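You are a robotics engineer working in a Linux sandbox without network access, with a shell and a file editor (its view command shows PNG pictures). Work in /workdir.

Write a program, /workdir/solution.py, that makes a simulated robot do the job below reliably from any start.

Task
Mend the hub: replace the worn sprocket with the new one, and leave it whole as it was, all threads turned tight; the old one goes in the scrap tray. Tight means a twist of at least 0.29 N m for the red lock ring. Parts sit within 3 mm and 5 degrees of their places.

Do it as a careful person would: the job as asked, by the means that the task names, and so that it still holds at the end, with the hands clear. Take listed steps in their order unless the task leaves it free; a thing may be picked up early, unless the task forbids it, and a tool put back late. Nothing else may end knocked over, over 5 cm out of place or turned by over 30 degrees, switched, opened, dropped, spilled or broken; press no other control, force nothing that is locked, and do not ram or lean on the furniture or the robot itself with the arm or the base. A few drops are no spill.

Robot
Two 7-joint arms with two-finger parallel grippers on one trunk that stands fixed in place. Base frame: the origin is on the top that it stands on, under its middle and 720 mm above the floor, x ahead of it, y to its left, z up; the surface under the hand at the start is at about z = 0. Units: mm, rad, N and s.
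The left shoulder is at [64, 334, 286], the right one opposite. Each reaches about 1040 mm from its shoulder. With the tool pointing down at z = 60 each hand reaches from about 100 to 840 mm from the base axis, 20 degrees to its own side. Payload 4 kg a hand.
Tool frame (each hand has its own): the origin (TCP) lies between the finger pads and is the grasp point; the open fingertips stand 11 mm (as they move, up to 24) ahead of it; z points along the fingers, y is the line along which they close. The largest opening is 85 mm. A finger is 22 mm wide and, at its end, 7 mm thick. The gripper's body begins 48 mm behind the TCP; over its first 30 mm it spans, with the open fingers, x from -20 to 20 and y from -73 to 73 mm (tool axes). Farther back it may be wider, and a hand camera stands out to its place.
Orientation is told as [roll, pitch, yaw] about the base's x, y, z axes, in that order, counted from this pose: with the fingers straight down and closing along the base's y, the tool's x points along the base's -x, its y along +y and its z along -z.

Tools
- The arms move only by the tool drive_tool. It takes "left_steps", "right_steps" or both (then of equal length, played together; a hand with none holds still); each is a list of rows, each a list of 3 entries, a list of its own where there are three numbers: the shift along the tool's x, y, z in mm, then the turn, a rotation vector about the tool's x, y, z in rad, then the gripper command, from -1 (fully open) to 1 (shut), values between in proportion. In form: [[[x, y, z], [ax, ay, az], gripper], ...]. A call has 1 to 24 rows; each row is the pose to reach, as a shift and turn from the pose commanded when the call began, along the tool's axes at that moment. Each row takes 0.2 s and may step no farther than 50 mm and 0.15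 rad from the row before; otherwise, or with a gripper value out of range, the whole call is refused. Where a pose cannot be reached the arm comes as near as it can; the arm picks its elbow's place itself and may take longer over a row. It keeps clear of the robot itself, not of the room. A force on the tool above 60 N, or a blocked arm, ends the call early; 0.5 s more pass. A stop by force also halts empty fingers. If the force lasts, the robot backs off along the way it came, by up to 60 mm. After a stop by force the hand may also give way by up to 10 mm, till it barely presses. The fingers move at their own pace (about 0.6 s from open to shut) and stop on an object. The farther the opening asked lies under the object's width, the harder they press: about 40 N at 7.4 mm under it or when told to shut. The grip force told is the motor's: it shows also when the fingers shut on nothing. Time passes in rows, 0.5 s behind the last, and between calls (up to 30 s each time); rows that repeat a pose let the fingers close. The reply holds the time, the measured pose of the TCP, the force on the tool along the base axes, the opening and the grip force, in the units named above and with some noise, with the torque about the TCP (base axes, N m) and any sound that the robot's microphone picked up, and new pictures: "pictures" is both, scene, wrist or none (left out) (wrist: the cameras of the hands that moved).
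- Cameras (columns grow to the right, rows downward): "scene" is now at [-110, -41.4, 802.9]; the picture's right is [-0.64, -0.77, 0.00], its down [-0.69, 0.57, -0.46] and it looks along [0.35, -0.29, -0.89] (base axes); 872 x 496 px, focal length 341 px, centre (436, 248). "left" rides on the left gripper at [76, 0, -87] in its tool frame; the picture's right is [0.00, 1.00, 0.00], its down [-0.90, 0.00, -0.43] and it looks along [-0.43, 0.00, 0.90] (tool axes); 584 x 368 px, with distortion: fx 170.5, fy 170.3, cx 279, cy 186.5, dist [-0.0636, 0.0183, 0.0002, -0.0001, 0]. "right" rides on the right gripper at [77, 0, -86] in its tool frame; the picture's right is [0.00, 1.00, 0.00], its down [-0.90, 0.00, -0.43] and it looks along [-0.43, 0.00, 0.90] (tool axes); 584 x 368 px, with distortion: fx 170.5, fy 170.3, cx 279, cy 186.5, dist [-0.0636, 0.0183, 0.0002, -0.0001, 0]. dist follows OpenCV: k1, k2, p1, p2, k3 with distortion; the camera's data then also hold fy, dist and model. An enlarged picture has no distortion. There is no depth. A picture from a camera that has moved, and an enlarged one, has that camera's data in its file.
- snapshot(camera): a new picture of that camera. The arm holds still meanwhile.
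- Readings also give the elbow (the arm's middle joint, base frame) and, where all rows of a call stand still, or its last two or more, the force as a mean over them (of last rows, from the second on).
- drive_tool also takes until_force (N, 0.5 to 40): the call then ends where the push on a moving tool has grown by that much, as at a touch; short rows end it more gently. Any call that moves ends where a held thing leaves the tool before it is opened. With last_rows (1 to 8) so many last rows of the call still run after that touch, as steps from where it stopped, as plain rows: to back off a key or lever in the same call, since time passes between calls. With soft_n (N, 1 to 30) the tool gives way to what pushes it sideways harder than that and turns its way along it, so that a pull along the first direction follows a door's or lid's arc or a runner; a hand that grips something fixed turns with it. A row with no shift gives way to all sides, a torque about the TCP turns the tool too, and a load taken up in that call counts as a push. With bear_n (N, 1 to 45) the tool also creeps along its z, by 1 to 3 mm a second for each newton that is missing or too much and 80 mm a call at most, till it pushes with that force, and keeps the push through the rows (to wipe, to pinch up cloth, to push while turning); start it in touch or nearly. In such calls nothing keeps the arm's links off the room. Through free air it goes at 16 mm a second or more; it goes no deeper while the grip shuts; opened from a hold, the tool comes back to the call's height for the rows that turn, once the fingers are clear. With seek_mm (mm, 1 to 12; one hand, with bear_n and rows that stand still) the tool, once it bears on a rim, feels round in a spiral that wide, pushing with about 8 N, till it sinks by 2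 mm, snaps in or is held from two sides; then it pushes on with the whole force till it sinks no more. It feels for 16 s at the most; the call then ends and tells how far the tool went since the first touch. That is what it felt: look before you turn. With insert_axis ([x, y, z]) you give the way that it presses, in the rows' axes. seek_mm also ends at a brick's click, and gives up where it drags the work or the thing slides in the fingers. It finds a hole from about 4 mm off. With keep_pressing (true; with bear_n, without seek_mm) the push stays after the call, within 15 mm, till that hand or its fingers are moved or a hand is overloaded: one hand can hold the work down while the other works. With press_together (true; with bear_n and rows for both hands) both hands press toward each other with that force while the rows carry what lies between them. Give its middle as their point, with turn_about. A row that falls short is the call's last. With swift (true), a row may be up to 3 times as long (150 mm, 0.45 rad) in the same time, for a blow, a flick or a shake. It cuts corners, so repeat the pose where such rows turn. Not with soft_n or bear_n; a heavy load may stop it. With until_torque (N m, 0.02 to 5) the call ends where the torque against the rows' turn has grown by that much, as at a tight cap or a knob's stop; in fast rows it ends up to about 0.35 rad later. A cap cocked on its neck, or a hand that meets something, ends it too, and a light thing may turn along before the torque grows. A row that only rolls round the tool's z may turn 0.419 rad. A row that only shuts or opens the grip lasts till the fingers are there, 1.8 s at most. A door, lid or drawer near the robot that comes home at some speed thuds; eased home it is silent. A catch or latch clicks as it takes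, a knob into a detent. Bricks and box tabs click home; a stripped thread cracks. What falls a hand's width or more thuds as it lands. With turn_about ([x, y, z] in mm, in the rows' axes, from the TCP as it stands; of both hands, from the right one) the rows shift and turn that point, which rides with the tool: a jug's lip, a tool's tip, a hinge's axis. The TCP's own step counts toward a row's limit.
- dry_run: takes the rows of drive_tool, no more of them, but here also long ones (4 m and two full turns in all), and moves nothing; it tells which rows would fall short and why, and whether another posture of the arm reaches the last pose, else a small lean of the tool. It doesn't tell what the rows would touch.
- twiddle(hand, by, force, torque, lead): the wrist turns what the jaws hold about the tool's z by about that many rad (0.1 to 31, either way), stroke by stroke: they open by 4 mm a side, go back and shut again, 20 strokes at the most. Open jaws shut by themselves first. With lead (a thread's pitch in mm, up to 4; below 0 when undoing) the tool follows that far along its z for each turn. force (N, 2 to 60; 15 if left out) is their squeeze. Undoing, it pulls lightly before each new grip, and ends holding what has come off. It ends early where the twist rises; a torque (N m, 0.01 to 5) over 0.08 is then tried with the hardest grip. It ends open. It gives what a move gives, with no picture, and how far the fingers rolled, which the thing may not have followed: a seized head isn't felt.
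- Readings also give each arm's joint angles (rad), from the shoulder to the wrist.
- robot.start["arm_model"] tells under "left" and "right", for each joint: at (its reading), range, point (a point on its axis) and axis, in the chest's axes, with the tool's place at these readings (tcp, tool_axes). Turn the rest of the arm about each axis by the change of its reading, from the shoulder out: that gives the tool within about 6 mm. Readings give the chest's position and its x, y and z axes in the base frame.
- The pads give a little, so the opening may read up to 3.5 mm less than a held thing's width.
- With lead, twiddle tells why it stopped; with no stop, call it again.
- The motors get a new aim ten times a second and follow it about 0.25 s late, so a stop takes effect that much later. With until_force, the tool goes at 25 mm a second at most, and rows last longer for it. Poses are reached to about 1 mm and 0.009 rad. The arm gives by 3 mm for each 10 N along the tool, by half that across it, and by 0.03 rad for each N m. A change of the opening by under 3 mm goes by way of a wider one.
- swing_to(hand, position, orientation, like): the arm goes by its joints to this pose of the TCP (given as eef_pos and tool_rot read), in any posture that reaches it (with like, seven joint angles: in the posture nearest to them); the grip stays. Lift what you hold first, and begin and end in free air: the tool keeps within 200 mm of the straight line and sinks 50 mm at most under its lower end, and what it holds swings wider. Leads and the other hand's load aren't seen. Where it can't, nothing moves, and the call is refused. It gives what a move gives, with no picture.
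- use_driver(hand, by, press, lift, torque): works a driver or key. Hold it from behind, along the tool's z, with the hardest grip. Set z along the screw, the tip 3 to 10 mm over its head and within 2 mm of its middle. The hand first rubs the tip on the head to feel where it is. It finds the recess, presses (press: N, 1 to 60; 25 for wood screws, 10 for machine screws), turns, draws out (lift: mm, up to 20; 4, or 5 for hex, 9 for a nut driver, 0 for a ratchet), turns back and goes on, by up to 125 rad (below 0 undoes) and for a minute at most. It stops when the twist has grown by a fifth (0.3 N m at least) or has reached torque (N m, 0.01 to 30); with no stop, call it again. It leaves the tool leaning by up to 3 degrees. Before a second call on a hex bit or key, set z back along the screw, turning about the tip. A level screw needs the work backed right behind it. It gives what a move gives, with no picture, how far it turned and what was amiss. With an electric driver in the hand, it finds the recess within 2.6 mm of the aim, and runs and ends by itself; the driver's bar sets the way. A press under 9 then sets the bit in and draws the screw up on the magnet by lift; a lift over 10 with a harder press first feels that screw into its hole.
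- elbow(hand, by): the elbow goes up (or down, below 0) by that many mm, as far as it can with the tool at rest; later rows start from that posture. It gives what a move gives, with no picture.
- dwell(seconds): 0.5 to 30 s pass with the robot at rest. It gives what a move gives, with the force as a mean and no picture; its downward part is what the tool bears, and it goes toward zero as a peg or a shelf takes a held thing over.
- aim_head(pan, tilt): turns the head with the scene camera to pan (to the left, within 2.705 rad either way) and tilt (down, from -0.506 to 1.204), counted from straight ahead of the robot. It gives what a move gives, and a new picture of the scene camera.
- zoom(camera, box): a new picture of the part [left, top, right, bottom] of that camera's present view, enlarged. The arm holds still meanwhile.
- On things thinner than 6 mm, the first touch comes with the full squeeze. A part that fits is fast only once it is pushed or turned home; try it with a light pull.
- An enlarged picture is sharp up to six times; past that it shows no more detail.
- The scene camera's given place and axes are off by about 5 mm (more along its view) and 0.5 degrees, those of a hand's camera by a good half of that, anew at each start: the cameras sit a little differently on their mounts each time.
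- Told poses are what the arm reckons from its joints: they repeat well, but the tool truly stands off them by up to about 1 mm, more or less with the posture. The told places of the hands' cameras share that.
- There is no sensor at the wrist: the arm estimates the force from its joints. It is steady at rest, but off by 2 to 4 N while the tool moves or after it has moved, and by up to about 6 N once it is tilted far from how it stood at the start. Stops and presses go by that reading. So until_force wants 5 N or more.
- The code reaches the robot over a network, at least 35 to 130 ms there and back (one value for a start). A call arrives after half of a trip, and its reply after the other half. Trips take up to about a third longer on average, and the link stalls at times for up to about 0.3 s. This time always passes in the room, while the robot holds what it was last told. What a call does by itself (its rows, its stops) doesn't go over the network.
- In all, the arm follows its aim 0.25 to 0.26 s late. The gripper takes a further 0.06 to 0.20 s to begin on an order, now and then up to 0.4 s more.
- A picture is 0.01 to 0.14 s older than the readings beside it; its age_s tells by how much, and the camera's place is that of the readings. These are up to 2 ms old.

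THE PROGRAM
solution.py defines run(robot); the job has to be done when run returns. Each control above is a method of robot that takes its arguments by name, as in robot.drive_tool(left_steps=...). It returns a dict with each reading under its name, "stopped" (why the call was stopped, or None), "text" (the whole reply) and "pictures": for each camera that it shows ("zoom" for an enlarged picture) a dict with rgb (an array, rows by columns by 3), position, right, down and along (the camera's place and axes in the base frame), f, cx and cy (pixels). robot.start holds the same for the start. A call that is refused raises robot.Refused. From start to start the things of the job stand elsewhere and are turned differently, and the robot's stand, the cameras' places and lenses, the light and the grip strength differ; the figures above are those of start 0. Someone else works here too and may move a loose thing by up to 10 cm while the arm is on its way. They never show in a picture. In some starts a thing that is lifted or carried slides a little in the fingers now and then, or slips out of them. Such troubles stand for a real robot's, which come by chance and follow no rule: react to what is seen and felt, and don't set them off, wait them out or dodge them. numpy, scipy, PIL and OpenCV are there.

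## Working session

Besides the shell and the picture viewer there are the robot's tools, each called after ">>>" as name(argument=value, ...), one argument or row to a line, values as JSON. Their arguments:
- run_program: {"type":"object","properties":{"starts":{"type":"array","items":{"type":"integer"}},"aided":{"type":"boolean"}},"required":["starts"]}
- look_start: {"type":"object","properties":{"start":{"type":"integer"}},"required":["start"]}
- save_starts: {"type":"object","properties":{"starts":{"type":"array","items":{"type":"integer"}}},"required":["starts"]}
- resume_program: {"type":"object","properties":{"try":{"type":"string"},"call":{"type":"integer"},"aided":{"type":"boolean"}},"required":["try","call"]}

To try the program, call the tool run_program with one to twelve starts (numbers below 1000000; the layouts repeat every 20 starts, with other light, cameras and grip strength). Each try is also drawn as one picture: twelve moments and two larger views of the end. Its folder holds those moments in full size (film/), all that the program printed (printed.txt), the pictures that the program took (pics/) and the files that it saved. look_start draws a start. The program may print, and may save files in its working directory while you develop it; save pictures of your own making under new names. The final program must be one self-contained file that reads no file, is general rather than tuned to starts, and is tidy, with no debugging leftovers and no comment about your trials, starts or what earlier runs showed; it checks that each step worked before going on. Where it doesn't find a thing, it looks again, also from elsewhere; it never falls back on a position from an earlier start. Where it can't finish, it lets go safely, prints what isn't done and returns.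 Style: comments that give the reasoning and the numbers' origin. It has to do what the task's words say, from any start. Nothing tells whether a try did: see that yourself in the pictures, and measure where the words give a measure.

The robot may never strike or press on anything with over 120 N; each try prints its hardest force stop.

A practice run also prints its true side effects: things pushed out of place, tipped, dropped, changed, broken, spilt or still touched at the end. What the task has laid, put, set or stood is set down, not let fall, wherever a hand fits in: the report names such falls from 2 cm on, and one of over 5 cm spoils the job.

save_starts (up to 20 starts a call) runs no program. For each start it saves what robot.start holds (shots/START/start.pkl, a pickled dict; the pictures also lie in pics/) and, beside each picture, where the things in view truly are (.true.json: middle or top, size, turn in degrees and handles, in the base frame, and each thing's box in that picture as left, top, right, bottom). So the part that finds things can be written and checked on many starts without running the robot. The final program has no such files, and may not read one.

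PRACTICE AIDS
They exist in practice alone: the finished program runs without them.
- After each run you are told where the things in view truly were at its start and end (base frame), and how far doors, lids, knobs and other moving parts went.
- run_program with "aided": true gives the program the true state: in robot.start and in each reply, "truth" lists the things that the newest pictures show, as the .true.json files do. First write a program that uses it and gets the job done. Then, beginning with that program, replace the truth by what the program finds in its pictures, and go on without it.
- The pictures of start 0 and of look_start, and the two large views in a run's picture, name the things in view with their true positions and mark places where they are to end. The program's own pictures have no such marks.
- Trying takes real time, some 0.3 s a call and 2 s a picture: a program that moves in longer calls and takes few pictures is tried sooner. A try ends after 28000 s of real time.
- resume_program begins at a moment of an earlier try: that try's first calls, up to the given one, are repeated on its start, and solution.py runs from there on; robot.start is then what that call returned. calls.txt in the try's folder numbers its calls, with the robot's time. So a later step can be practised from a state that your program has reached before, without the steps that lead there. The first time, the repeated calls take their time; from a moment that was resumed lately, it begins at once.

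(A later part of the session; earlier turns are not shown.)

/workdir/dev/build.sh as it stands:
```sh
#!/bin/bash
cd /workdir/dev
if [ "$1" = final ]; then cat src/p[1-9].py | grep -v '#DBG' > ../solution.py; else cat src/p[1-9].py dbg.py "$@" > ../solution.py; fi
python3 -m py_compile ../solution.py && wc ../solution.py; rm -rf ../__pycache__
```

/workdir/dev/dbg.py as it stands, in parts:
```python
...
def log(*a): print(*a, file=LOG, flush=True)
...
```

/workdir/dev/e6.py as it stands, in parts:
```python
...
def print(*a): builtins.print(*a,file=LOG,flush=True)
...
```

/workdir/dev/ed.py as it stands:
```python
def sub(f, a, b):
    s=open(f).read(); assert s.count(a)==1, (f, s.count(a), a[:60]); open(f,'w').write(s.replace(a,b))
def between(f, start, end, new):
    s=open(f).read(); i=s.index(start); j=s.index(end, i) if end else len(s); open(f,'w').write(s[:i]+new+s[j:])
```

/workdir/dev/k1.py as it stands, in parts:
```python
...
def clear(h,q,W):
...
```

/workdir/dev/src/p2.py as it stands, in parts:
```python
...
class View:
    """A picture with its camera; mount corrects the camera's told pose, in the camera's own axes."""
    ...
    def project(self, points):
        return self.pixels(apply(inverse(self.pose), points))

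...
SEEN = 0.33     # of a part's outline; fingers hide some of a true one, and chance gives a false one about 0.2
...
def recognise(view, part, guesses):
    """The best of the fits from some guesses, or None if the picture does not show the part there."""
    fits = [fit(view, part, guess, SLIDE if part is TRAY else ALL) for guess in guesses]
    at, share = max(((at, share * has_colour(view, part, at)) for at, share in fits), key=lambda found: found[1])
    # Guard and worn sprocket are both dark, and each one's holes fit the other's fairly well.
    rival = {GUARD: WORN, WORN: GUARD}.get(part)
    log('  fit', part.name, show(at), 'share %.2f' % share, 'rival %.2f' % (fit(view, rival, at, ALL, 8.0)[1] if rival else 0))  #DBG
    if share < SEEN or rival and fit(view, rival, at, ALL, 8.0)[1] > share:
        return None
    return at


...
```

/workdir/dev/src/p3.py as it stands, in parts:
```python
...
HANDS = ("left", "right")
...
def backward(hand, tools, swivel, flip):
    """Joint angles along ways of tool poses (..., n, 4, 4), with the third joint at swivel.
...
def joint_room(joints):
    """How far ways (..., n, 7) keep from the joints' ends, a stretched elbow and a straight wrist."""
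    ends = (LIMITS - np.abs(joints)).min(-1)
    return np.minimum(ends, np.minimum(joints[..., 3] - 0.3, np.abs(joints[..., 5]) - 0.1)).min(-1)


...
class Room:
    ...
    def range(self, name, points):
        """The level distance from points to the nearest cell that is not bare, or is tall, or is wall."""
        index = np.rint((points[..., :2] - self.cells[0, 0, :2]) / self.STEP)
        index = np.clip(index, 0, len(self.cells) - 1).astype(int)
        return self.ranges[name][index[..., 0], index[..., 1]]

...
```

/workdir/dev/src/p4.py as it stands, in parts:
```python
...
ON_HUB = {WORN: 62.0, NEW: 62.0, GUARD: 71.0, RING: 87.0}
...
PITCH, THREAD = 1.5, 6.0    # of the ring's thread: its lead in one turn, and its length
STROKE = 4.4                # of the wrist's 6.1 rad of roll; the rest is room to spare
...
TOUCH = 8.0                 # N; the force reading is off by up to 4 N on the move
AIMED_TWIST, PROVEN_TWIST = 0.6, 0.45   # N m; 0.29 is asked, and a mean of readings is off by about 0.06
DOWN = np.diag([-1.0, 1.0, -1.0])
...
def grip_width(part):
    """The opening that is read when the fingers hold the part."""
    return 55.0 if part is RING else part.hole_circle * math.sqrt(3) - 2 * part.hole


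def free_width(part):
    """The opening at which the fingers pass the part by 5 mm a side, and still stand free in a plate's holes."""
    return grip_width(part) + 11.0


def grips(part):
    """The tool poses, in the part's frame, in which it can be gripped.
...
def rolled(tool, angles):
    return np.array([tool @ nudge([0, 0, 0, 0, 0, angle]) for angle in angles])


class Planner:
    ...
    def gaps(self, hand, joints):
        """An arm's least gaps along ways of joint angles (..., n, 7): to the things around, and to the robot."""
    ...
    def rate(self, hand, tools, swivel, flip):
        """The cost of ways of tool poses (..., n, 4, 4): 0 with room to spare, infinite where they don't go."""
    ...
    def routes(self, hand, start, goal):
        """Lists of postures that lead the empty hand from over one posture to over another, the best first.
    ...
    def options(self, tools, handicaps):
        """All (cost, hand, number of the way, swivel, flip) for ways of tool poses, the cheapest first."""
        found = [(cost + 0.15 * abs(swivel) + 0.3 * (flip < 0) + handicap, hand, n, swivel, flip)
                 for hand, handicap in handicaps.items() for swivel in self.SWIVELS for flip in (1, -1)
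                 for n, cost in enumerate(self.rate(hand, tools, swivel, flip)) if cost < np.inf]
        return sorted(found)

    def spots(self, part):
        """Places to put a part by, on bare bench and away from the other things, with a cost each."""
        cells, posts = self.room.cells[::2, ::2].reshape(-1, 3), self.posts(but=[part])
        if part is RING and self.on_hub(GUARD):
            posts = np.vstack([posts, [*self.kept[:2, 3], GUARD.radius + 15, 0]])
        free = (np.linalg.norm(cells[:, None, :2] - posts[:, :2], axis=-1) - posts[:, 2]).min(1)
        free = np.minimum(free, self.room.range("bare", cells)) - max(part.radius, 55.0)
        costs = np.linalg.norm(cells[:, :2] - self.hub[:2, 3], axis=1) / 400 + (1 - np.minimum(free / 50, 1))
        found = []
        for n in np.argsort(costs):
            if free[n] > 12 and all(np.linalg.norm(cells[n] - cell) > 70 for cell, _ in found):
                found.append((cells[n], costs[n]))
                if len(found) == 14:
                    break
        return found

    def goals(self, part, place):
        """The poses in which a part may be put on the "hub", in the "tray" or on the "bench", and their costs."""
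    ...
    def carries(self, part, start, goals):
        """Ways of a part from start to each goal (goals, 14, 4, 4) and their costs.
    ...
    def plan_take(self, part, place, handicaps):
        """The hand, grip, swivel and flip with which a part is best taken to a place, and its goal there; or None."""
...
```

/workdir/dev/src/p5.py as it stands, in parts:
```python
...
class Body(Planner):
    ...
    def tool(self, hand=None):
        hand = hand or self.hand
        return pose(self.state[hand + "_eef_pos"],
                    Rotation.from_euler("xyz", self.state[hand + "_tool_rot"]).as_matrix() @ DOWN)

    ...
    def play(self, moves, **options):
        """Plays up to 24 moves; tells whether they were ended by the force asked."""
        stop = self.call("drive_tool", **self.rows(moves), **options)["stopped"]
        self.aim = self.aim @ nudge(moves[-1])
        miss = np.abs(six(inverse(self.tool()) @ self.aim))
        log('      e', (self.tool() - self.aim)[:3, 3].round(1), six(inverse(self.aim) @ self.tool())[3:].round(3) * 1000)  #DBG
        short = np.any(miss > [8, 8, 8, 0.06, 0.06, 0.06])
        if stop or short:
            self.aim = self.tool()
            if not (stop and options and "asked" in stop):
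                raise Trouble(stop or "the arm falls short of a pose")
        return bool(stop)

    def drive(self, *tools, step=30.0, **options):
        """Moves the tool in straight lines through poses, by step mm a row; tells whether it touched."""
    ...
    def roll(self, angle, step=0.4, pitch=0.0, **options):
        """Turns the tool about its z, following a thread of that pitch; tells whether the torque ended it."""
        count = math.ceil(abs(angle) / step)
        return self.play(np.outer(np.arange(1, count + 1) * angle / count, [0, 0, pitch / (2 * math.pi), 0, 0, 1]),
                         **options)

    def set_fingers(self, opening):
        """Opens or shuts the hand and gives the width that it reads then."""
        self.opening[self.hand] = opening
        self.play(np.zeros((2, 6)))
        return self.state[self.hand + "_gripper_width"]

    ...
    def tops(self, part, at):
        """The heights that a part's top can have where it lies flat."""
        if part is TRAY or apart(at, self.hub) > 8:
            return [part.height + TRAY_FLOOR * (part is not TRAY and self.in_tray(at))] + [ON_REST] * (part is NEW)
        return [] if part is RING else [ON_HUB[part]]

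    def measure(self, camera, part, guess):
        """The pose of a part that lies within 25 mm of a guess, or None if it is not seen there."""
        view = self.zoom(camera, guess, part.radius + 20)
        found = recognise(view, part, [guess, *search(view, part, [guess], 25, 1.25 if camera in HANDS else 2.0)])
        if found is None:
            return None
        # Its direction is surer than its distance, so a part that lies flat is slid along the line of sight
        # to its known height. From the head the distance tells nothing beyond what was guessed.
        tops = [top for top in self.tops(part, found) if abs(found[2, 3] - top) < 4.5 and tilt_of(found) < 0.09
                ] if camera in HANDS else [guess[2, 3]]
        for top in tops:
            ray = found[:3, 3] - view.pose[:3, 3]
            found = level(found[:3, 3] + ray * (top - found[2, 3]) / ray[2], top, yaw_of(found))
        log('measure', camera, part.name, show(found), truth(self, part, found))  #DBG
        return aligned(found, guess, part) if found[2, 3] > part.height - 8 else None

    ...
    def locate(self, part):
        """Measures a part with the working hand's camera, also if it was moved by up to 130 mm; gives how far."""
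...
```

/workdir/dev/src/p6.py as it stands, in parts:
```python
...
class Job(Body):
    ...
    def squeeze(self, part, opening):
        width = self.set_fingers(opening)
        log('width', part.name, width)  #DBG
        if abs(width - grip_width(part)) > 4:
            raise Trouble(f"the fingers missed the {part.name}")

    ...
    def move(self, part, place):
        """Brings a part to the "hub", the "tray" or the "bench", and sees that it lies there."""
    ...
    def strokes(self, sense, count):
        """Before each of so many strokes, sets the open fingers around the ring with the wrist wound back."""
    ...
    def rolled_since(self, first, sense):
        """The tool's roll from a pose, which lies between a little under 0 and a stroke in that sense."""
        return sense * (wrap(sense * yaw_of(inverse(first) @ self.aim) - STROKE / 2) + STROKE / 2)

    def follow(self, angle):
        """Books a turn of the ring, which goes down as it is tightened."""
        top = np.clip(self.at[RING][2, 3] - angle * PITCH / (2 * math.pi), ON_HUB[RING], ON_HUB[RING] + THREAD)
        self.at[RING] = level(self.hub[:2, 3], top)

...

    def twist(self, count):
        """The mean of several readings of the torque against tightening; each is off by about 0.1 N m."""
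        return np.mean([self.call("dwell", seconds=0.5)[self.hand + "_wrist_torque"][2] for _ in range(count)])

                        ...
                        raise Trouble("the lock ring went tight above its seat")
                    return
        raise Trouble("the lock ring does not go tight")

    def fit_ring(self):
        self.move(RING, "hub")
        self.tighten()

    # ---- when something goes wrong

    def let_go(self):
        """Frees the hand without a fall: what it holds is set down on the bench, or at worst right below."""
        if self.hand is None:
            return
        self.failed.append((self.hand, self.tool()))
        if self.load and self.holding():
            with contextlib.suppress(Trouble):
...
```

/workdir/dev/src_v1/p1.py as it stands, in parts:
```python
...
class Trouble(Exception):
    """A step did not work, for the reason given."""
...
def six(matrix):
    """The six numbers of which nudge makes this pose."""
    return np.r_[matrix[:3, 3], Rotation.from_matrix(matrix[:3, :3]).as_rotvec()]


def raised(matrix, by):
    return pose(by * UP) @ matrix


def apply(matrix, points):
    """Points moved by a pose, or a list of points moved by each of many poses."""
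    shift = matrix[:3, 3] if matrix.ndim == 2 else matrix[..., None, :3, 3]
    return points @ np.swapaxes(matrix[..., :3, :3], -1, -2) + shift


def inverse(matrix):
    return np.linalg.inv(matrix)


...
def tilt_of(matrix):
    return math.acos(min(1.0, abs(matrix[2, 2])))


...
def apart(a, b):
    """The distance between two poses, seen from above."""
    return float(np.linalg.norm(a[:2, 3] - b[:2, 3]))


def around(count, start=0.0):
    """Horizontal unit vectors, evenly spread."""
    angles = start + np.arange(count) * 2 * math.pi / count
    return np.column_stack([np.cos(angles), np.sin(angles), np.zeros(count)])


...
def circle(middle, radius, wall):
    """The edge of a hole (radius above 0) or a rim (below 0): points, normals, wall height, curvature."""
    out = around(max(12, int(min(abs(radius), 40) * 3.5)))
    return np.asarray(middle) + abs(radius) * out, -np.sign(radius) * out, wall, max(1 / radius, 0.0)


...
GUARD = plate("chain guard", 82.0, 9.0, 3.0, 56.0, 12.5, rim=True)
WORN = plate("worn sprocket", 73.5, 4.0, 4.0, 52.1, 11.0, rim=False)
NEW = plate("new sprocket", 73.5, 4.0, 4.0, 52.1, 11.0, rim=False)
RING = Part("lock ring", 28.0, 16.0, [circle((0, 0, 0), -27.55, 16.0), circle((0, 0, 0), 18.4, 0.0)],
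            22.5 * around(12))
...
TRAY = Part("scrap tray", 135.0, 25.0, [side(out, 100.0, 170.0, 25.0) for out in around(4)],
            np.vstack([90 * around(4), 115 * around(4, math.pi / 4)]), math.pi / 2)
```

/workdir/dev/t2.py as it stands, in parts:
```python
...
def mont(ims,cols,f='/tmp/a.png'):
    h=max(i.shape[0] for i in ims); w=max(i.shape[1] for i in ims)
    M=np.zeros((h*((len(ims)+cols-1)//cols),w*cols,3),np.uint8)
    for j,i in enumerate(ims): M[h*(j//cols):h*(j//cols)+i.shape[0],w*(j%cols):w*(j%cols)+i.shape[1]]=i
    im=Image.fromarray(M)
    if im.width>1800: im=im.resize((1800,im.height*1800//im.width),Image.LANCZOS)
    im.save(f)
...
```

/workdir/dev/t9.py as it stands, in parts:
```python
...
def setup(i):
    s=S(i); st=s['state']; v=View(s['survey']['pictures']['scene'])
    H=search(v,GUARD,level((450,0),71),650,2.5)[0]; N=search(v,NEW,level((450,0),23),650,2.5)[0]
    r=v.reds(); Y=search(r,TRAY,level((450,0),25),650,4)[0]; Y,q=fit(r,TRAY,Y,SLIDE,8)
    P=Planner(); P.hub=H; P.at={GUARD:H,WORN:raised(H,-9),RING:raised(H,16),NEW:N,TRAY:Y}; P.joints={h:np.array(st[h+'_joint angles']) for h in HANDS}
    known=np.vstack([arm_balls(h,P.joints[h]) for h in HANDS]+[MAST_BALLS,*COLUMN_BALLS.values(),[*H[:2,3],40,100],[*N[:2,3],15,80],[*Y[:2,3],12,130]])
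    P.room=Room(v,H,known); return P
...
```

```bash
cd /workdir/runs; python3 - <<'E'
import glob,re,numpy as np
A=[]
for f in sorted(glob.glob('013_*/log.txt')):
    E=[]; prev=''
    for l in open(f):
        if l.startswith('X '): break
        if l.startswith('      e'): E.append([float(x) for x in re.findall(r'-?\d+\.?\d*',l)])
    E=np.array(E); A.append(E); print(f[:12], len(E), E[-5:].mean(0).round(1), E[-5:].std(0).round(1))
A=np.vstack(A); print(np.sqrt((A**2).mean(0)).round(2), np.abs(A).max(0))
E
```

```text
013_start40/ 11 [-0.2  0.1 -0.1  0.6 -0.6 -4.8] [0.4 0.4 0.2 2.3 2.9 1. ]
013_start41/ 11 [ 0.3 -0.3  0.2 -1.4 -2.8 -2.6] [0.4 0.3 0.5 1.7 1.6 1.4]
013_start42/ 11 [ 0.4  0.1 -0.1  2.8 -0.2 -3.8] [0.5 0.1 0.3 0.7 2.2 1.6]
013_start43/ 11 [ 0.4  0.8  0.2 -1.   0.2  0. ] [0.3 0.2 0.3 2.2 2.  0.9]
013_start44/ 11 [ 0.5 -0.6  0.1 -0.2  1.6 -0.4] [0.4 0.2 0.4 3.1 2.  2.3]
013_start45/ 10 [-0.3 -0.1 -0.2 -3.8 -1.6  0.2] [0.2 0.4 0.2 1.9 3.8 2.4]
013_start46/ 11 [ 0.  -0.6 -0.6  2.  -1.2  2. ] [0.2 0.2 0.2 0.  1.5 0.6]
013_start47/ 11 [-0.3  0.2 -0.7  0.6  2.6 -0.4] [0.5 0.4 0.4 4.5 0.8 3.4]
013_start48/ 11 [ 0.4  0.1 -0.3  0.8  2.   0.2] [0.4 0.2 0.3 1.6 0.  1.2]
013_start49/ 11 [ 0.4 -0.   0.5 -1.6 -2.   0. ] [0.4 0.5 0.3 0.8 2.5 1.1]
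013_start52/ 11 [-0.1  0.3 -0.3  1.4  1.6  0. ] [0.5 0.2 0.3 2.1 0.8 1.3]
013_start56/ 11 [-0.4  0.   0.   4.2 -3.6 -4.6] [0.2 0.5 0.6 1.2 1.4 1.7]
[0.45 0.45 0.48 3.12 3.03 3.  ] [1.3 1.2 1.4 9.  7.  9. ]
```

```bash
cd /workdir/dev; python3 - <<'E'
from ed import *
f='src/p6.py'
between(f,'    def twist(','    # ---- when something goes wrong','''    def twist(self):
        """Turns on by a small step and reads the torque against that; a reading is off by about 0.1 N m."""
        self.roll(0.025)
        return self.state[self.hand + "_wrist_torque"][2]

    def prove(self):
        """Turns the ring on in small steps with the hardest grip; tells whether it bore the proving twist.

        What the open fingers read is the reading's offset. The pads slip early on the corners of the ring's
        twelve flats, so the steps go on till they have passed a whole flat (0.52 rad) and some more.
        """
        offset = np.mean([self.twist() for _ in range(3)])
        self.squeeze(RING, 0.0)
        twists = [0.0, 0.0]
        while len(twists) < 34 and np.mean(twists[-3:]) < PROVEN_TWIST:
            twists.append(self.twist() - offset)
        log('twists', offset, np.round(twists, 2))  #DBG
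        # Pads that stay shut off a flat would push the ring back.
        self.set_fingers(free_width(RING))
        return np.mean(twists[-3:]) >= PROVEN_TWIST

    def tighten(self):
        """Screws the ring home; tells whether it is tight. Six strokes take it there unless the pads slip."""
        for _ in self.strokes(1, 10):
            start = self.aim
            if self.at[RING][2, 3] == ON_HUB[RING] and self.prove():
                return True
            # Asked 3 mm under the ring's width, the pads press lightly, and slip at the seat before they do harm.
            self.squeeze(RING, grip_width(RING) - 4)
            self.roll(STROKE - self.rolled_since(start, 1), 0.3, PITCH)
            self.follow(STROKE)
        self.set_fingers(free_width(RING))
        return False

    def fit_ring(self):
        """Sets the ring on and tightens it; one that does not take, or jams above its seat, comes off again."""
        self.move(RING, "hub")
        tight = self.tighten()
        self.drive(raised(self.aim, 40))
        self.locate(RING)
        if not tight or self.at[RING][2, 3] != ON_HUB[RING]:
            self.move(RING, "bench")
            raise Trouble("the lock ring does not go tight on its seat")

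''')
sub('src/p4.py','AIMED_TWIST, PROVEN_TWIST = 0.6, 0.45   # N m; 0.29 is asked, and a mean of readings is off by about 0.06','PROVEN_TWIST = 0.5          # N m: the 0.29 that is asked, and twice what a mean of three readings is off by')
sub('src/p5.py','return [] if part is RING else [ON_HUB[part]]','return [ON_HUB[part]] + [ON_HUB[RING] + THREAD] * (part is RING)')
sub('src/p5.py','''        tops = [top for top in self.tops(part, found) if abs(found[2, 3] - top) < 4.5 and tilt_of(found) < 0.09
                ] if camera in HANDS else [guess[2, 3]]
        for top in tops:
''','''        top = min(self.tops(part, found), key=lambda z: abs(z - found[2, 3])) if camera in HANDS else guess[2, 3]
        if tilt_of(found) < 0.09 and abs(found[2, 3] - top) < (4.5 if camera in HANDS else 30):
''')
sub('src/p5.py','''From the head the distance tells nothing beyond what was guessed.''','''From the head the distance is off by up to 20 mm.''')
sub('src/p2.py','if share < SEEN or rival','if share < (0.2 if part is TRAY else SEEN) or rival')
E
sed -n '/def roll(/,/def set_fingers/p;/def measure/,/def sight/p' src/p5.py; sed -n '/def lies_at/,/def twist/p' src/p6.py
```

```text
    def roll(self, angle, step=0.4, pitch=0.0, **options):
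        """Turns the tool about its z, following a thread of that pitch; tells whether the torque ended it."""
        count = math.ceil(abs(angle) / step)
        return self.play(np.outer(np.arange(1, count + 1) * angle / count, [0, 0, pitch / (2 * math.pi), 0, 0, 1]),
                         **options)

    def set_fingers(self, opening):
    def measure(self, camera, part, guess):
        """The pose of a part that lies within 25 mm of a guess, or None if it is not seen there."""
        view = self.zoom(camera, guess, part.radius + 20)
        found = recognise(view, part, [guess, *search(view, part, [guess], 25, 1.25 if camera in HANDS else 2.0)])
        if found is None:
            return None
        # Its direction is surer than its distance, so a part that lies flat is slid along the line of sight
        # to its known height. From the head the distance is off by up to 20 mm.
        top = min(self.tops(part, found), key=lambda z: abs(z - found[2, 3])) if camera in HANDS else guess[2, 3]
        if tilt_of(found) < 0.09 and abs(found[2, 3] - top) < (4.5 if camera in HANDS else 30):
            ray = found[:3, 3] - view.pose[:3, 3]
            found = level(found[:3, 3] + ray * (top - found[2, 3]) / ray[2], top, yaw_of(found))
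        log('measure', camera, part.name, show(found), truth(self, part, found))  #DBG
        return aligned(found, guess, part) if found[2, 3] > part.height - 8 else None

    def sight(self, camera, part, planes, half):
    def lies_at(self, part, place):
        at = self.at[part]
        if place == "hub":
            low, high = ON_HUB[part] - 4, ON_HUB[part] + (THREAD + 3 if part is RING else 1)
            return self.on_hub(part) and low < at[2, 3] < high and tilt_of(at) < 0.07
        if place == "tray":
            return self.in_tray(at) and at[2, 3] < part.height + TRAY_FLOOR + 4 and tilt_of(at) < 0.07
        return apart(at, self.hub) > part.radius + 90

    def move(self, part, place):
        """Brings a part to the "hub", the "tray" or the "bench", and sees that it lies there."""
        if not self.lies_at(part, place):
            self.take(part, place)
            self.put(place)
            self.locate(part)
            if not self.lies_at(part, place):
                raise Trouble(f"the {part.name} does not lie right at the {place}")

    # ---- the thread

    def plan_strokes(self, sense):
        """The hand, first tool pose, swivel and flip for strokes on the ring; sense is 1 to tighten, -1 to undo."""
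        ring = level(self.hub[:2, 3], self.at[RING][2, 3], yaw_of(self.hub))
        ways = np.array([rolled(ring @ grip, np.linspace(0, sense * STROKE, 9)) for grip in grips(RING)])
        options = self.options(ways, self.handicaps())
        if not options:
            raise Trouble("no hand can turn the lock ring")
        _, hand, n, swivel, flip = options[0]
        return hand, ways[n, 0], swivel, flip

    def strokes(self, sense, count):
        """Before each of so many strokes, sets the open fingers around the ring with the wrist wound back."""
        hand, first, swivel, flip = self.plan_strokes(sense)
        self.prepare(hand, RING)
        self.reach(hand, first, swivel, flip)
        self.set_fingers(free_width(RING))
        self.drive(raised(first, 40))
        # The guard is bigger than the ring and so tells the axle's place better, as this hand reckons it.
        self.locate(GUARD)
        if not self.lies_at(GUARD, "hub"):
            raise Trouble("the chain guard does not sit on the hub")
        first[:2, 3] = self.at[GUARD][:2, 3]
        for n in range(count):
            first[2, 3] = self.at[RING][2, 3] + RING_HOLD
            if n == 0:
                self.drive(raised(first, 16), step=15)
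                if self.drive(first, step=4, until_force=TOUCH):
                    raise Trouble("the fingers came down on top of the lock ring")
            else:
                self.set_fingers(free_width(RING))
                self.roll(-self.rolled_since(first, sense))
                self.drive(first)
            yield n

    def rolled_since(self, first, sense):
        """The tool's roll from a pose, which lies between a little under 0 and a stroke in that sense."""
        return sense * (wrap(sense * yaw_of(inverse(first) @ self.aim) - STROKE / 2) + STROKE / 2)

    def follow(self, angle):
        """Books a turn of the ring, which goes down as it is tightened."""
        top = np.clip(self.at[RING][2, 3] - angle * PITCH / (2 * math.pi), ON_HUB[RING], ON_HUB[RING] + THREAD)
        self.at[RING] = level(self.hub[:2, 3], top)

    def unscrew(self):
        """Undoes the ring till a light pull lifts it, and ends holding it."""
        for _ in self.strokes(-1, 12):
            self.squeeze(RING, 0.0)
            self.roll(-STROKE, pitch=PITCH)
            self.follow(-STROKE)
            if self.at[RING][2, 3] > ON_HUB[RING] + THREAD - 0.5:
                low = self.aim
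                if not self.drive(raised(low, 7), step=2, until_force=TOUCH + 2):
                    self.at[RING] = raised(self.at[RING], self.tool()[2, 3] - low[2, 3])
                    return
                self.drive(low)
        raise Trouble("the lock ring does not come off")

    def twist(self):
```

```bash
cd /workdir/dev; python3 - <<'E'
from ed import *
f='src/p6.py'
sub(f,'if self.at[RING][2, 3] == ON_HUB[RING] and','if self.at[RING][2, 3] < ON_HUB[RING] + 0.1 and')
sub(f,'self.at[RING][2, 3] != ON_HUB[RING]:','self.at[RING][2, 3] > ON_HUB[RING] + THREAD / 2:')
between('src/p5.py','    def roll(','    def set_fingers','''    def roll(self, angle, step=0.4, pitch=0.0):
        """Turns the tool about its z, by step a row, following a thread of that pitch."""
        count = math.ceil(abs(angle) / step)
        self.play(np.outer(np.arange(1, count + 1) * angle / count, [0, 0, pitch / (2 * math.pi), 0, 0, 1]))

''')
sub('src/p5.py',"        log('      e', (self.tool() - self.aim)[:3, 3].round(1), six(inverse(self.aim) @ self.tool())[3:].round(3) * 1000)  #DBG\n","")
E
cat > t14.py <<'E'
from t9 import *
def sim(P,part,place,hc,state):
    t0=time.time()
    plan=P.plan_take(part,place,hc)
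    if not plan: return 'FAIL '+part.name,None
    hand,grip,sw,fl,goal=plan
    q0=backward(hand,raised(P.at[part]@grip,max(160-(P.at[part]@grip)[2,3],40))[None],sw,fl)[0]
    r=P.routes(hand,state.get(hand,P.joints[hand]),q0)
    g,gc=P.goals(part,place); w,wc=P.carries(part,P.at[part],g); c=P.rate(hand,w@grip,sw,fl); k=np.argmin(c+gc+wc)
    q=backward(hand,w[k]@grip,sw,fl); state.clear(); state[hand]=q[-1]
    o='%s %s %.1f%s r%d j%.2f c%d,%d'%(part.name[:2],hand[0].upper(),sw,'+-'[fl<0],len(r),joint_room(q),*P.gaps(hand,q))+(' @%d'%apart(g[k],P.hub) if place=='bench' else '')
    if time.time()-t0>2: o+=' T%d'%(time.time()-t0)
    P.at[part]=g[k]; return o,hand
for i in range(20,40):
    P=setup(i); hc={h:0 for h in HANDS}; st={}
    o=P.options(np.array([rolled(P.at[RING]@g,np.linspace(0,-STROKE,9)) for g in grips(RING)]),hc)
    out=['%s %.2f'%(o[0][1][0],o[0][0]) if o else 'NOSTROKE']; hc={h:0.7*(h!=o[0][1]) for h in HANDS}
    P.kept=P.plan_take(GUARD,'bench',hc)[-1]
    for part,place in((RING,'bench'),(GUARD,'bench'),(WORN,'tray'),(NEW,'hub'),(GUARD,'hub'),(RING,'hub')):
        t,hand=sim(P,part,place,hc,st); out.append(t); hc={h:0.3*(h!=hand) for h in HANDS}
    print(i,' | '.join(out),flush=True)
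E
sed -i 's/search(v,GUARD,level((450,0),71)/search(v,GUARD,[level((450,0),71)]/; s/search(v,NEW,level((450,0),23)/search(v,NEW,[level((450,0),23)]/; s/search(r,TRAY,level((450,0),25)/search(v,TRAY,[level((450,0),25)]/; s/fit(r,TRAY/fit(v,TRAY/' t9.py; time python3 t14.py; ./build.sh
```

```text
20 l 0.00 | lo L 0.0+ r8 j0.51 c98,51 @201 | ch L 0.0+ r8 j0.53 c63,176 @251 | wo L 0.0+ r6 j0.29 c38,151 | ne L -0.5+ r2 j0.48 c79,103 | ch L 0.0+ r4 j0.53 c63,176 | lo L 0.0+ r8 j0.51 c98,51
21 l 0.00 | lo L 0.0+ r2 j0.41 c96,262 @210 | ch L 0.0+ r5 j0.43 c79,262 @277 | wo L 0.0+ r3 j0.41 c55,113 | ne L 0.0+ r4 j0.42 c83,274 | ch L 0.0+ r3 j0.43 c79,262 | lo L 0.0+ r5 j0.41 c96,262
22 l 0.00 | lo L -0.5+ r8 j0.65 c128,37 @215 | ch L 0.0+ r8 j0.57 c55,148 @302 | wo L 0.0+ r3 j0.38 c46,106 | ne L -0.5+ r4 j0.44 c58,126 | ch L 0.0+ r4 j0.57 c55,148 | lo L -0.5+ r8 j0.65 c97,38
23 r 0.00 | lo R 0.0+ r8 j0.59 c109,43 @204 | ch R 0.0+ r8 j0.44 c79,71 @342 | wo R -0.5+ r6 j0.43 c55,139 | ne R 0.0+ r6 j0.58 c83,52 | ch R 0.0+ r5 j0.44 c79,71 | lo R 0.0+ r8 j0.60 c109,43
24 l 0.00 | lo L 0.0+ r8 j0.51 c71,51 @252 | ch L 0.5+ r6 j0.29 c79,45 @225 | wo L 0.0+ r6 j0.45 c50,75 | ne R 0.0+ r4 j0.58 c83,58 | ch L 0.5+ r6 j0.29 c79,45 | lo L 0.0+ r6 j0.51 c71,51
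25 l 0.74 | lo L -0.5+ r8 j0.07 c27,28 @444 | ch L -0.5+ r3 j0.45 c69,170 @426 | wo R -0.5+ r6 j0.26 c55,49 | ne L -0.5+ r6 j0.45 c75,169 | ch L -0.5+ r4 j0.45 c69,170 | lo L -1.0+ r3 j0.07 c33,56
26 l 0.00 | lo L 0.0+ r6 j0.41 c97,262 @210 | ch L 0.0+ r8 j0.42 c79,274 @297 | wo L 0.0+ r4 j0.41 c55,114 | ne L -0.5+ r4 j0.42 c83,270 | ch L 0.0+ r4 j0.42 c79,274 | lo L 0.0+ r8 j0.41 c97,262
27 l 0.00 | lo L 0.0+ r2 j0.52 c109,248 @237 | ch L 0.0+ r4 j0.32 c79,248 @213 | wo L -0.5+ r2 j0.32 c47,177 | ne L 0.0+ r4 j0.75 c83,272 | ch L 0.0+ r4 j0.32 c79,248 | lo L 0.0+ r4 j0.52 c109,248
28 l 0.00 | lo L 0.0+ r8 j0.54 c99,41 @220 | ch L 0.0+ r8 j0.51 c63,175 @247 | wo L -0.5+ r4 j0.46 c49,147 | ne L -0.5+ r4 j0.41 c83,116 | ch L 0.0+ r6 j0.51 c63,175 | lo L 0.0+ r8 j0.54 c99,41
29 l 0.00 | lo L 0.0+ r2 j0.45 c123,227 @251 | ch L 0.0+ r4 j0.39 c79,273 @223 | wo L 0.0+ r4 j0.42 c55,45 | ne L 0.0+ r4 j0.79 c83,273 | ch L 0.0+ r4 j0.39 c79,273 | lo L 0.0+ r4 j0.45 c123,227
30 l 0.00 | lo L 0.0+ r6 j0.42 c134,259 @237 | ch L 0.0+ r4 j0.37 c79,279 @223 | wo L 0.0+ r6 j0.34 c53,78 | ne L 0.0+ r6 j0.35 c83,271 | ch L 0.0+ r6 j0.37 c79,279 | lo L 0.0+ r4 j0.42 c134,259
31 l 0.00 | lo L 0.0+ r6 j0.49 c106,257 @205 | ch L 0.0+ r6 j0.47 c79,146 @279 | wo L 0.0+ r4 j0.45 c55,91 | ne L 0.0+ r4 j0.61 c83,148 | ch L 0.0+ r4 j0.47 c79,146 | lo L 0.0+ r6 j0.49 c106,257
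32 l 0.00 | lo L -0.5+ r8 j0.70 c134,32 @221 | ch L 0.0+ r8 j0.43 c58,157 @296 | wo L 0.5+ r8 j0.33 c41,50 | ne L -0.5+ r7 j0.35 c55,107 | ch L 0.0+ r8 j0.43 c58,157 | lo L -0.5+ r8 j0.43 c102,48
33 l 0.00 | lo L 0.0+ r6 j0.40 c95,260 @209 | ch L 0.0+ r8 j0.38 c79,272 @293 | wo R 0.0+ r8 j0.52 c55,113 | ne L 0.5+ r6 j0.48 c83,221 | ch L 0.0+ r4 j0.38 c79,272 | lo L 0.0+ r8 j0.40 c95,260
34 l 0.00 | lo L 0.0+ r8 j0.56 c108,46 @212 | ch L 0.0+ r8 j0.43 c55,55 @406 | wo L 0.5+ r7 j0.25 c40,83 | ne L 0.0+ r8 j0.39 c74,181 | ch L 0.0+ r8 j0.43 c55,55 | lo L 0.0+ r8 j0.56 c108,46
35 l 0.00 | lo L 0.0+ r8 j0.56 c134,46 @206 | ch L -0.5+ r4 j0.34 c57,57 @286 | wo R -0.5+ r8 j0.38 c54,148 | ne R 0.0+ r6 j0.38 c50,143 | ch R 0.0+ r8 j0.39 c57,57 | lo L 0.0+ r8 j0.56 c134,46
36 l 0.00 | lo L 0.0+ r6 j0.49 c112,257 @205 | ch L 0.0+ r6 j0.34 c79,269 @293 | wo L 0.0+ r1 j0.49 c55,111 | ne L -0.5+ r4 j0.49 c83,264 | ch L 0.0+ r2 j0.34 c79,269 | lo L 0.0+ r6 j0.49 c112,257
37 l 0.12 | lo L 0.0+ r6 j0.43 c60,263 @266 | ch L 0.0+ r2 j0.46 c79,282 @219 | wo L 0.0+ r4 j0.27 c55,229 | ne L 0.0+ r2 j0.36 c83,281 | ch L 0.0+ r4 j0.46 c79,282 | lo L 0.0+ r2 j0.43 c60,263
38 l 0.00 | lo L -0.5+ r8 j0.59 c134,36 @219 | ch L 0.0+ r8 j0.39 c61,132 @270 | wo L 0.5+ r8 j0.30 c33,59 | ne L -0.5+ r5 j0.40 c71,55 | ch L 0.0+ r8 j0.39 c61,132 | lo L -0.5+ r8 j0.60 c134,40
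39 l 0.00 | lo L 0.0+ r8 j0.53 c99,41 @221 | ch L 0.0+ r8 j0.57 c55,174 @443 | wo R -0.5+ r2 j0.29 c50,128 | ne R -0.5+ r1 j0.36 c62,152 | ch L 0.0+ r6 j0.57 c55,174 | lo L 0.0+ r8 j0.53 c99,41
 1287  8882 68354 ../solution.py
real	1m7.512s
user	1m5.272s
sys	0m2.131s
```

```bash
cd /workdir/dev; cat > t15.py <<'E'
from t9 import *
ims=[]
for i in map(int,sys.argv[1:]):
    P=setup(i); hc={'left':0,'right':0.7}; P.kept=P.plan_take(GUARD,'bench',hc)[-1]
    v=View(S(i)['survey']['pictures']['scene']); im=cv2.resize(v.rgb.astype(np.uint8),None,fx=2,fy=2)
    R=P.room
    for c in R.cells[::2,::2].reshape(-1,3):
        col=(255,0,0) if R.range('tall',c)==0 else (255,128,0) if R.range('wall',c)==0 else (0,255,0) if R.range('bare',c)>0 else None
        if col: cv2.circle(im,tuple(np.int32(v.project(c[None])[0]*2)),1,col,-1)
    for xy,c in P.spots(RING):
        p=tuple(np.int32(v.project(xy[None])[0]*2)); cv2.circle(im,p,6,(255,0,255),2); cv2.putText(im,'%.1f'%c,p,0,.6,(255,255,0),2); print(xy,round(c,2))
    cv2.polylines(im,[np.int32(v.project(apply(P.kept,82*around(20)))*2)],True,(0,0,255),2); ims.append(im); print(P.kept[:3,3],P.plan_take(RING,'bench',hc)[-1][:3,3])
mont(ims,1)
E
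python3 t15.py 25
```

```text
[340.   0.   0.] 0.9
[-80. 260.   0.] 0.98
[280. -40.   0.] 1.0
[400. -40.   0.] 1.02
[-100.  180.    0.] 1.09
[340. -80.   0.] 1.1
[220. -80.   0.] 1.12
[480. -60.   0.] 1.14
[560. -40.   0.] 1.19
[ 280. -120.    0.] 1.19
[ 400. -120.    0.] 1.22
[ 180. -140.    0.] 1.28
[ 340. -160.    0.] 1.3
[-160.  220.    0.] 1.32
[600. 660.   9.] [220. -80.  16.]
```

View /tmp/a.png

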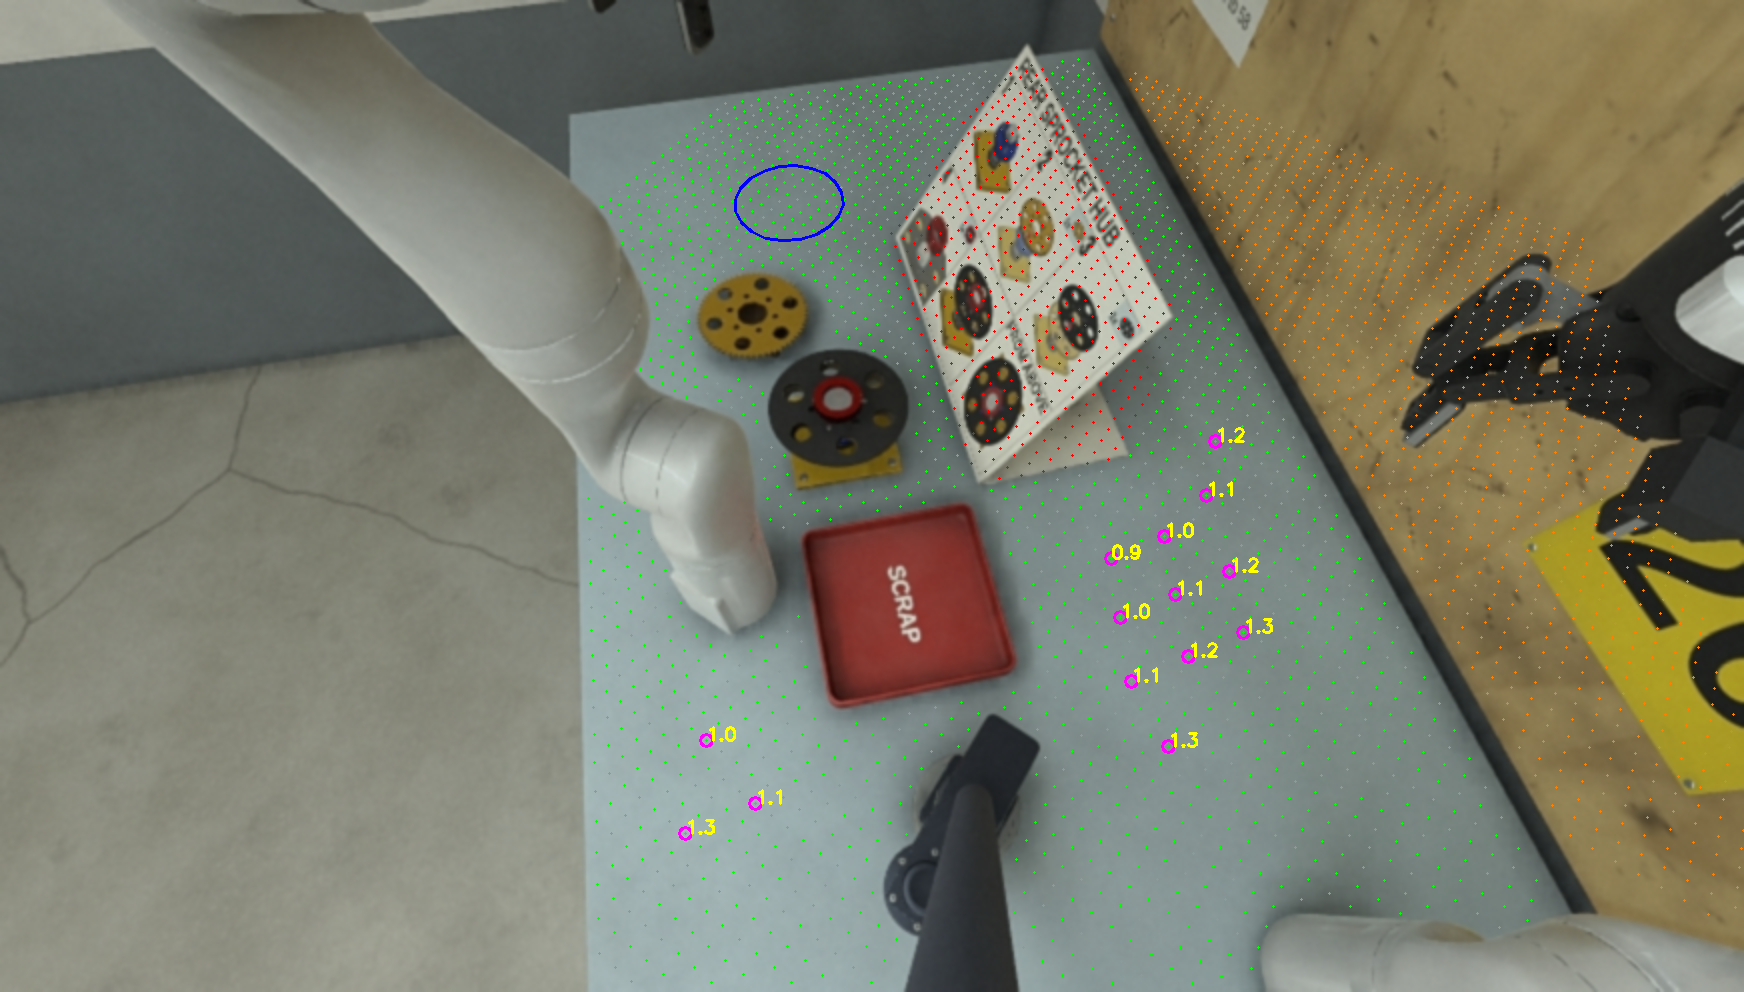

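```bash
cd /workdir/dev; sed -i 's/if len(found) == 14:/if len(found) == 24:/' src/p4.py; sed -i 's/for i in range(20,40):/for i in map(int,sys.argv[1:]) if sys.argv[1:] else range(20,40):/' t14.py; time python3 t14.py 25 34 39; python3 t15.py 25 | tail -1; ./build.sh
```

```text
25 l 0.74 | lo L 0.0+ r8 j0.08 c68,118 @556 T3 | ch L -0.5+ r2 j0.45 c69,170 @426 | wo R -0.5+ r6 j0.26 c55,49 | ne L -0.5+ r6 j0.45 c75,169 | ch L -0.5+ r4 j0.45 c69,170 | lo L 0.0+ r2 j0.09 c68,117
34 l 0.00 | lo L 0.0+ r8 j0.56 c108,46 @212 T2 | ch L 0.0+ r8 j0.43 c55,55 @406 | wo L 0.5+ r7 j0.25 c40,83 | ne L 0.0+ r8 j0.39 c74,181 | ch L 0.0+ r8 j0.43 c55,55 | lo L 0.0+ r8 j0.56 c108,46
39 l 0.00 | lo L 0.0+ r8 j0.53 c99,41 @221 T2 | ch L 0.0+ r8 j0.57 c55,174 @443 T2 | wo R -0.5+ r2 j0.29 c50,128 | ne R -0.5+ r1 j0.36 c62,152 | ch L 0.0+ r6 j0.57 c55,174 | lo L 0.0+ r8 j0.53 c99,41
[600. 660.   9.] [540. 860.  16.]
 1287  8882 68354 ../solution.py
real	0m21.932s
user	0m19.674s
sys	0m2.462s
```

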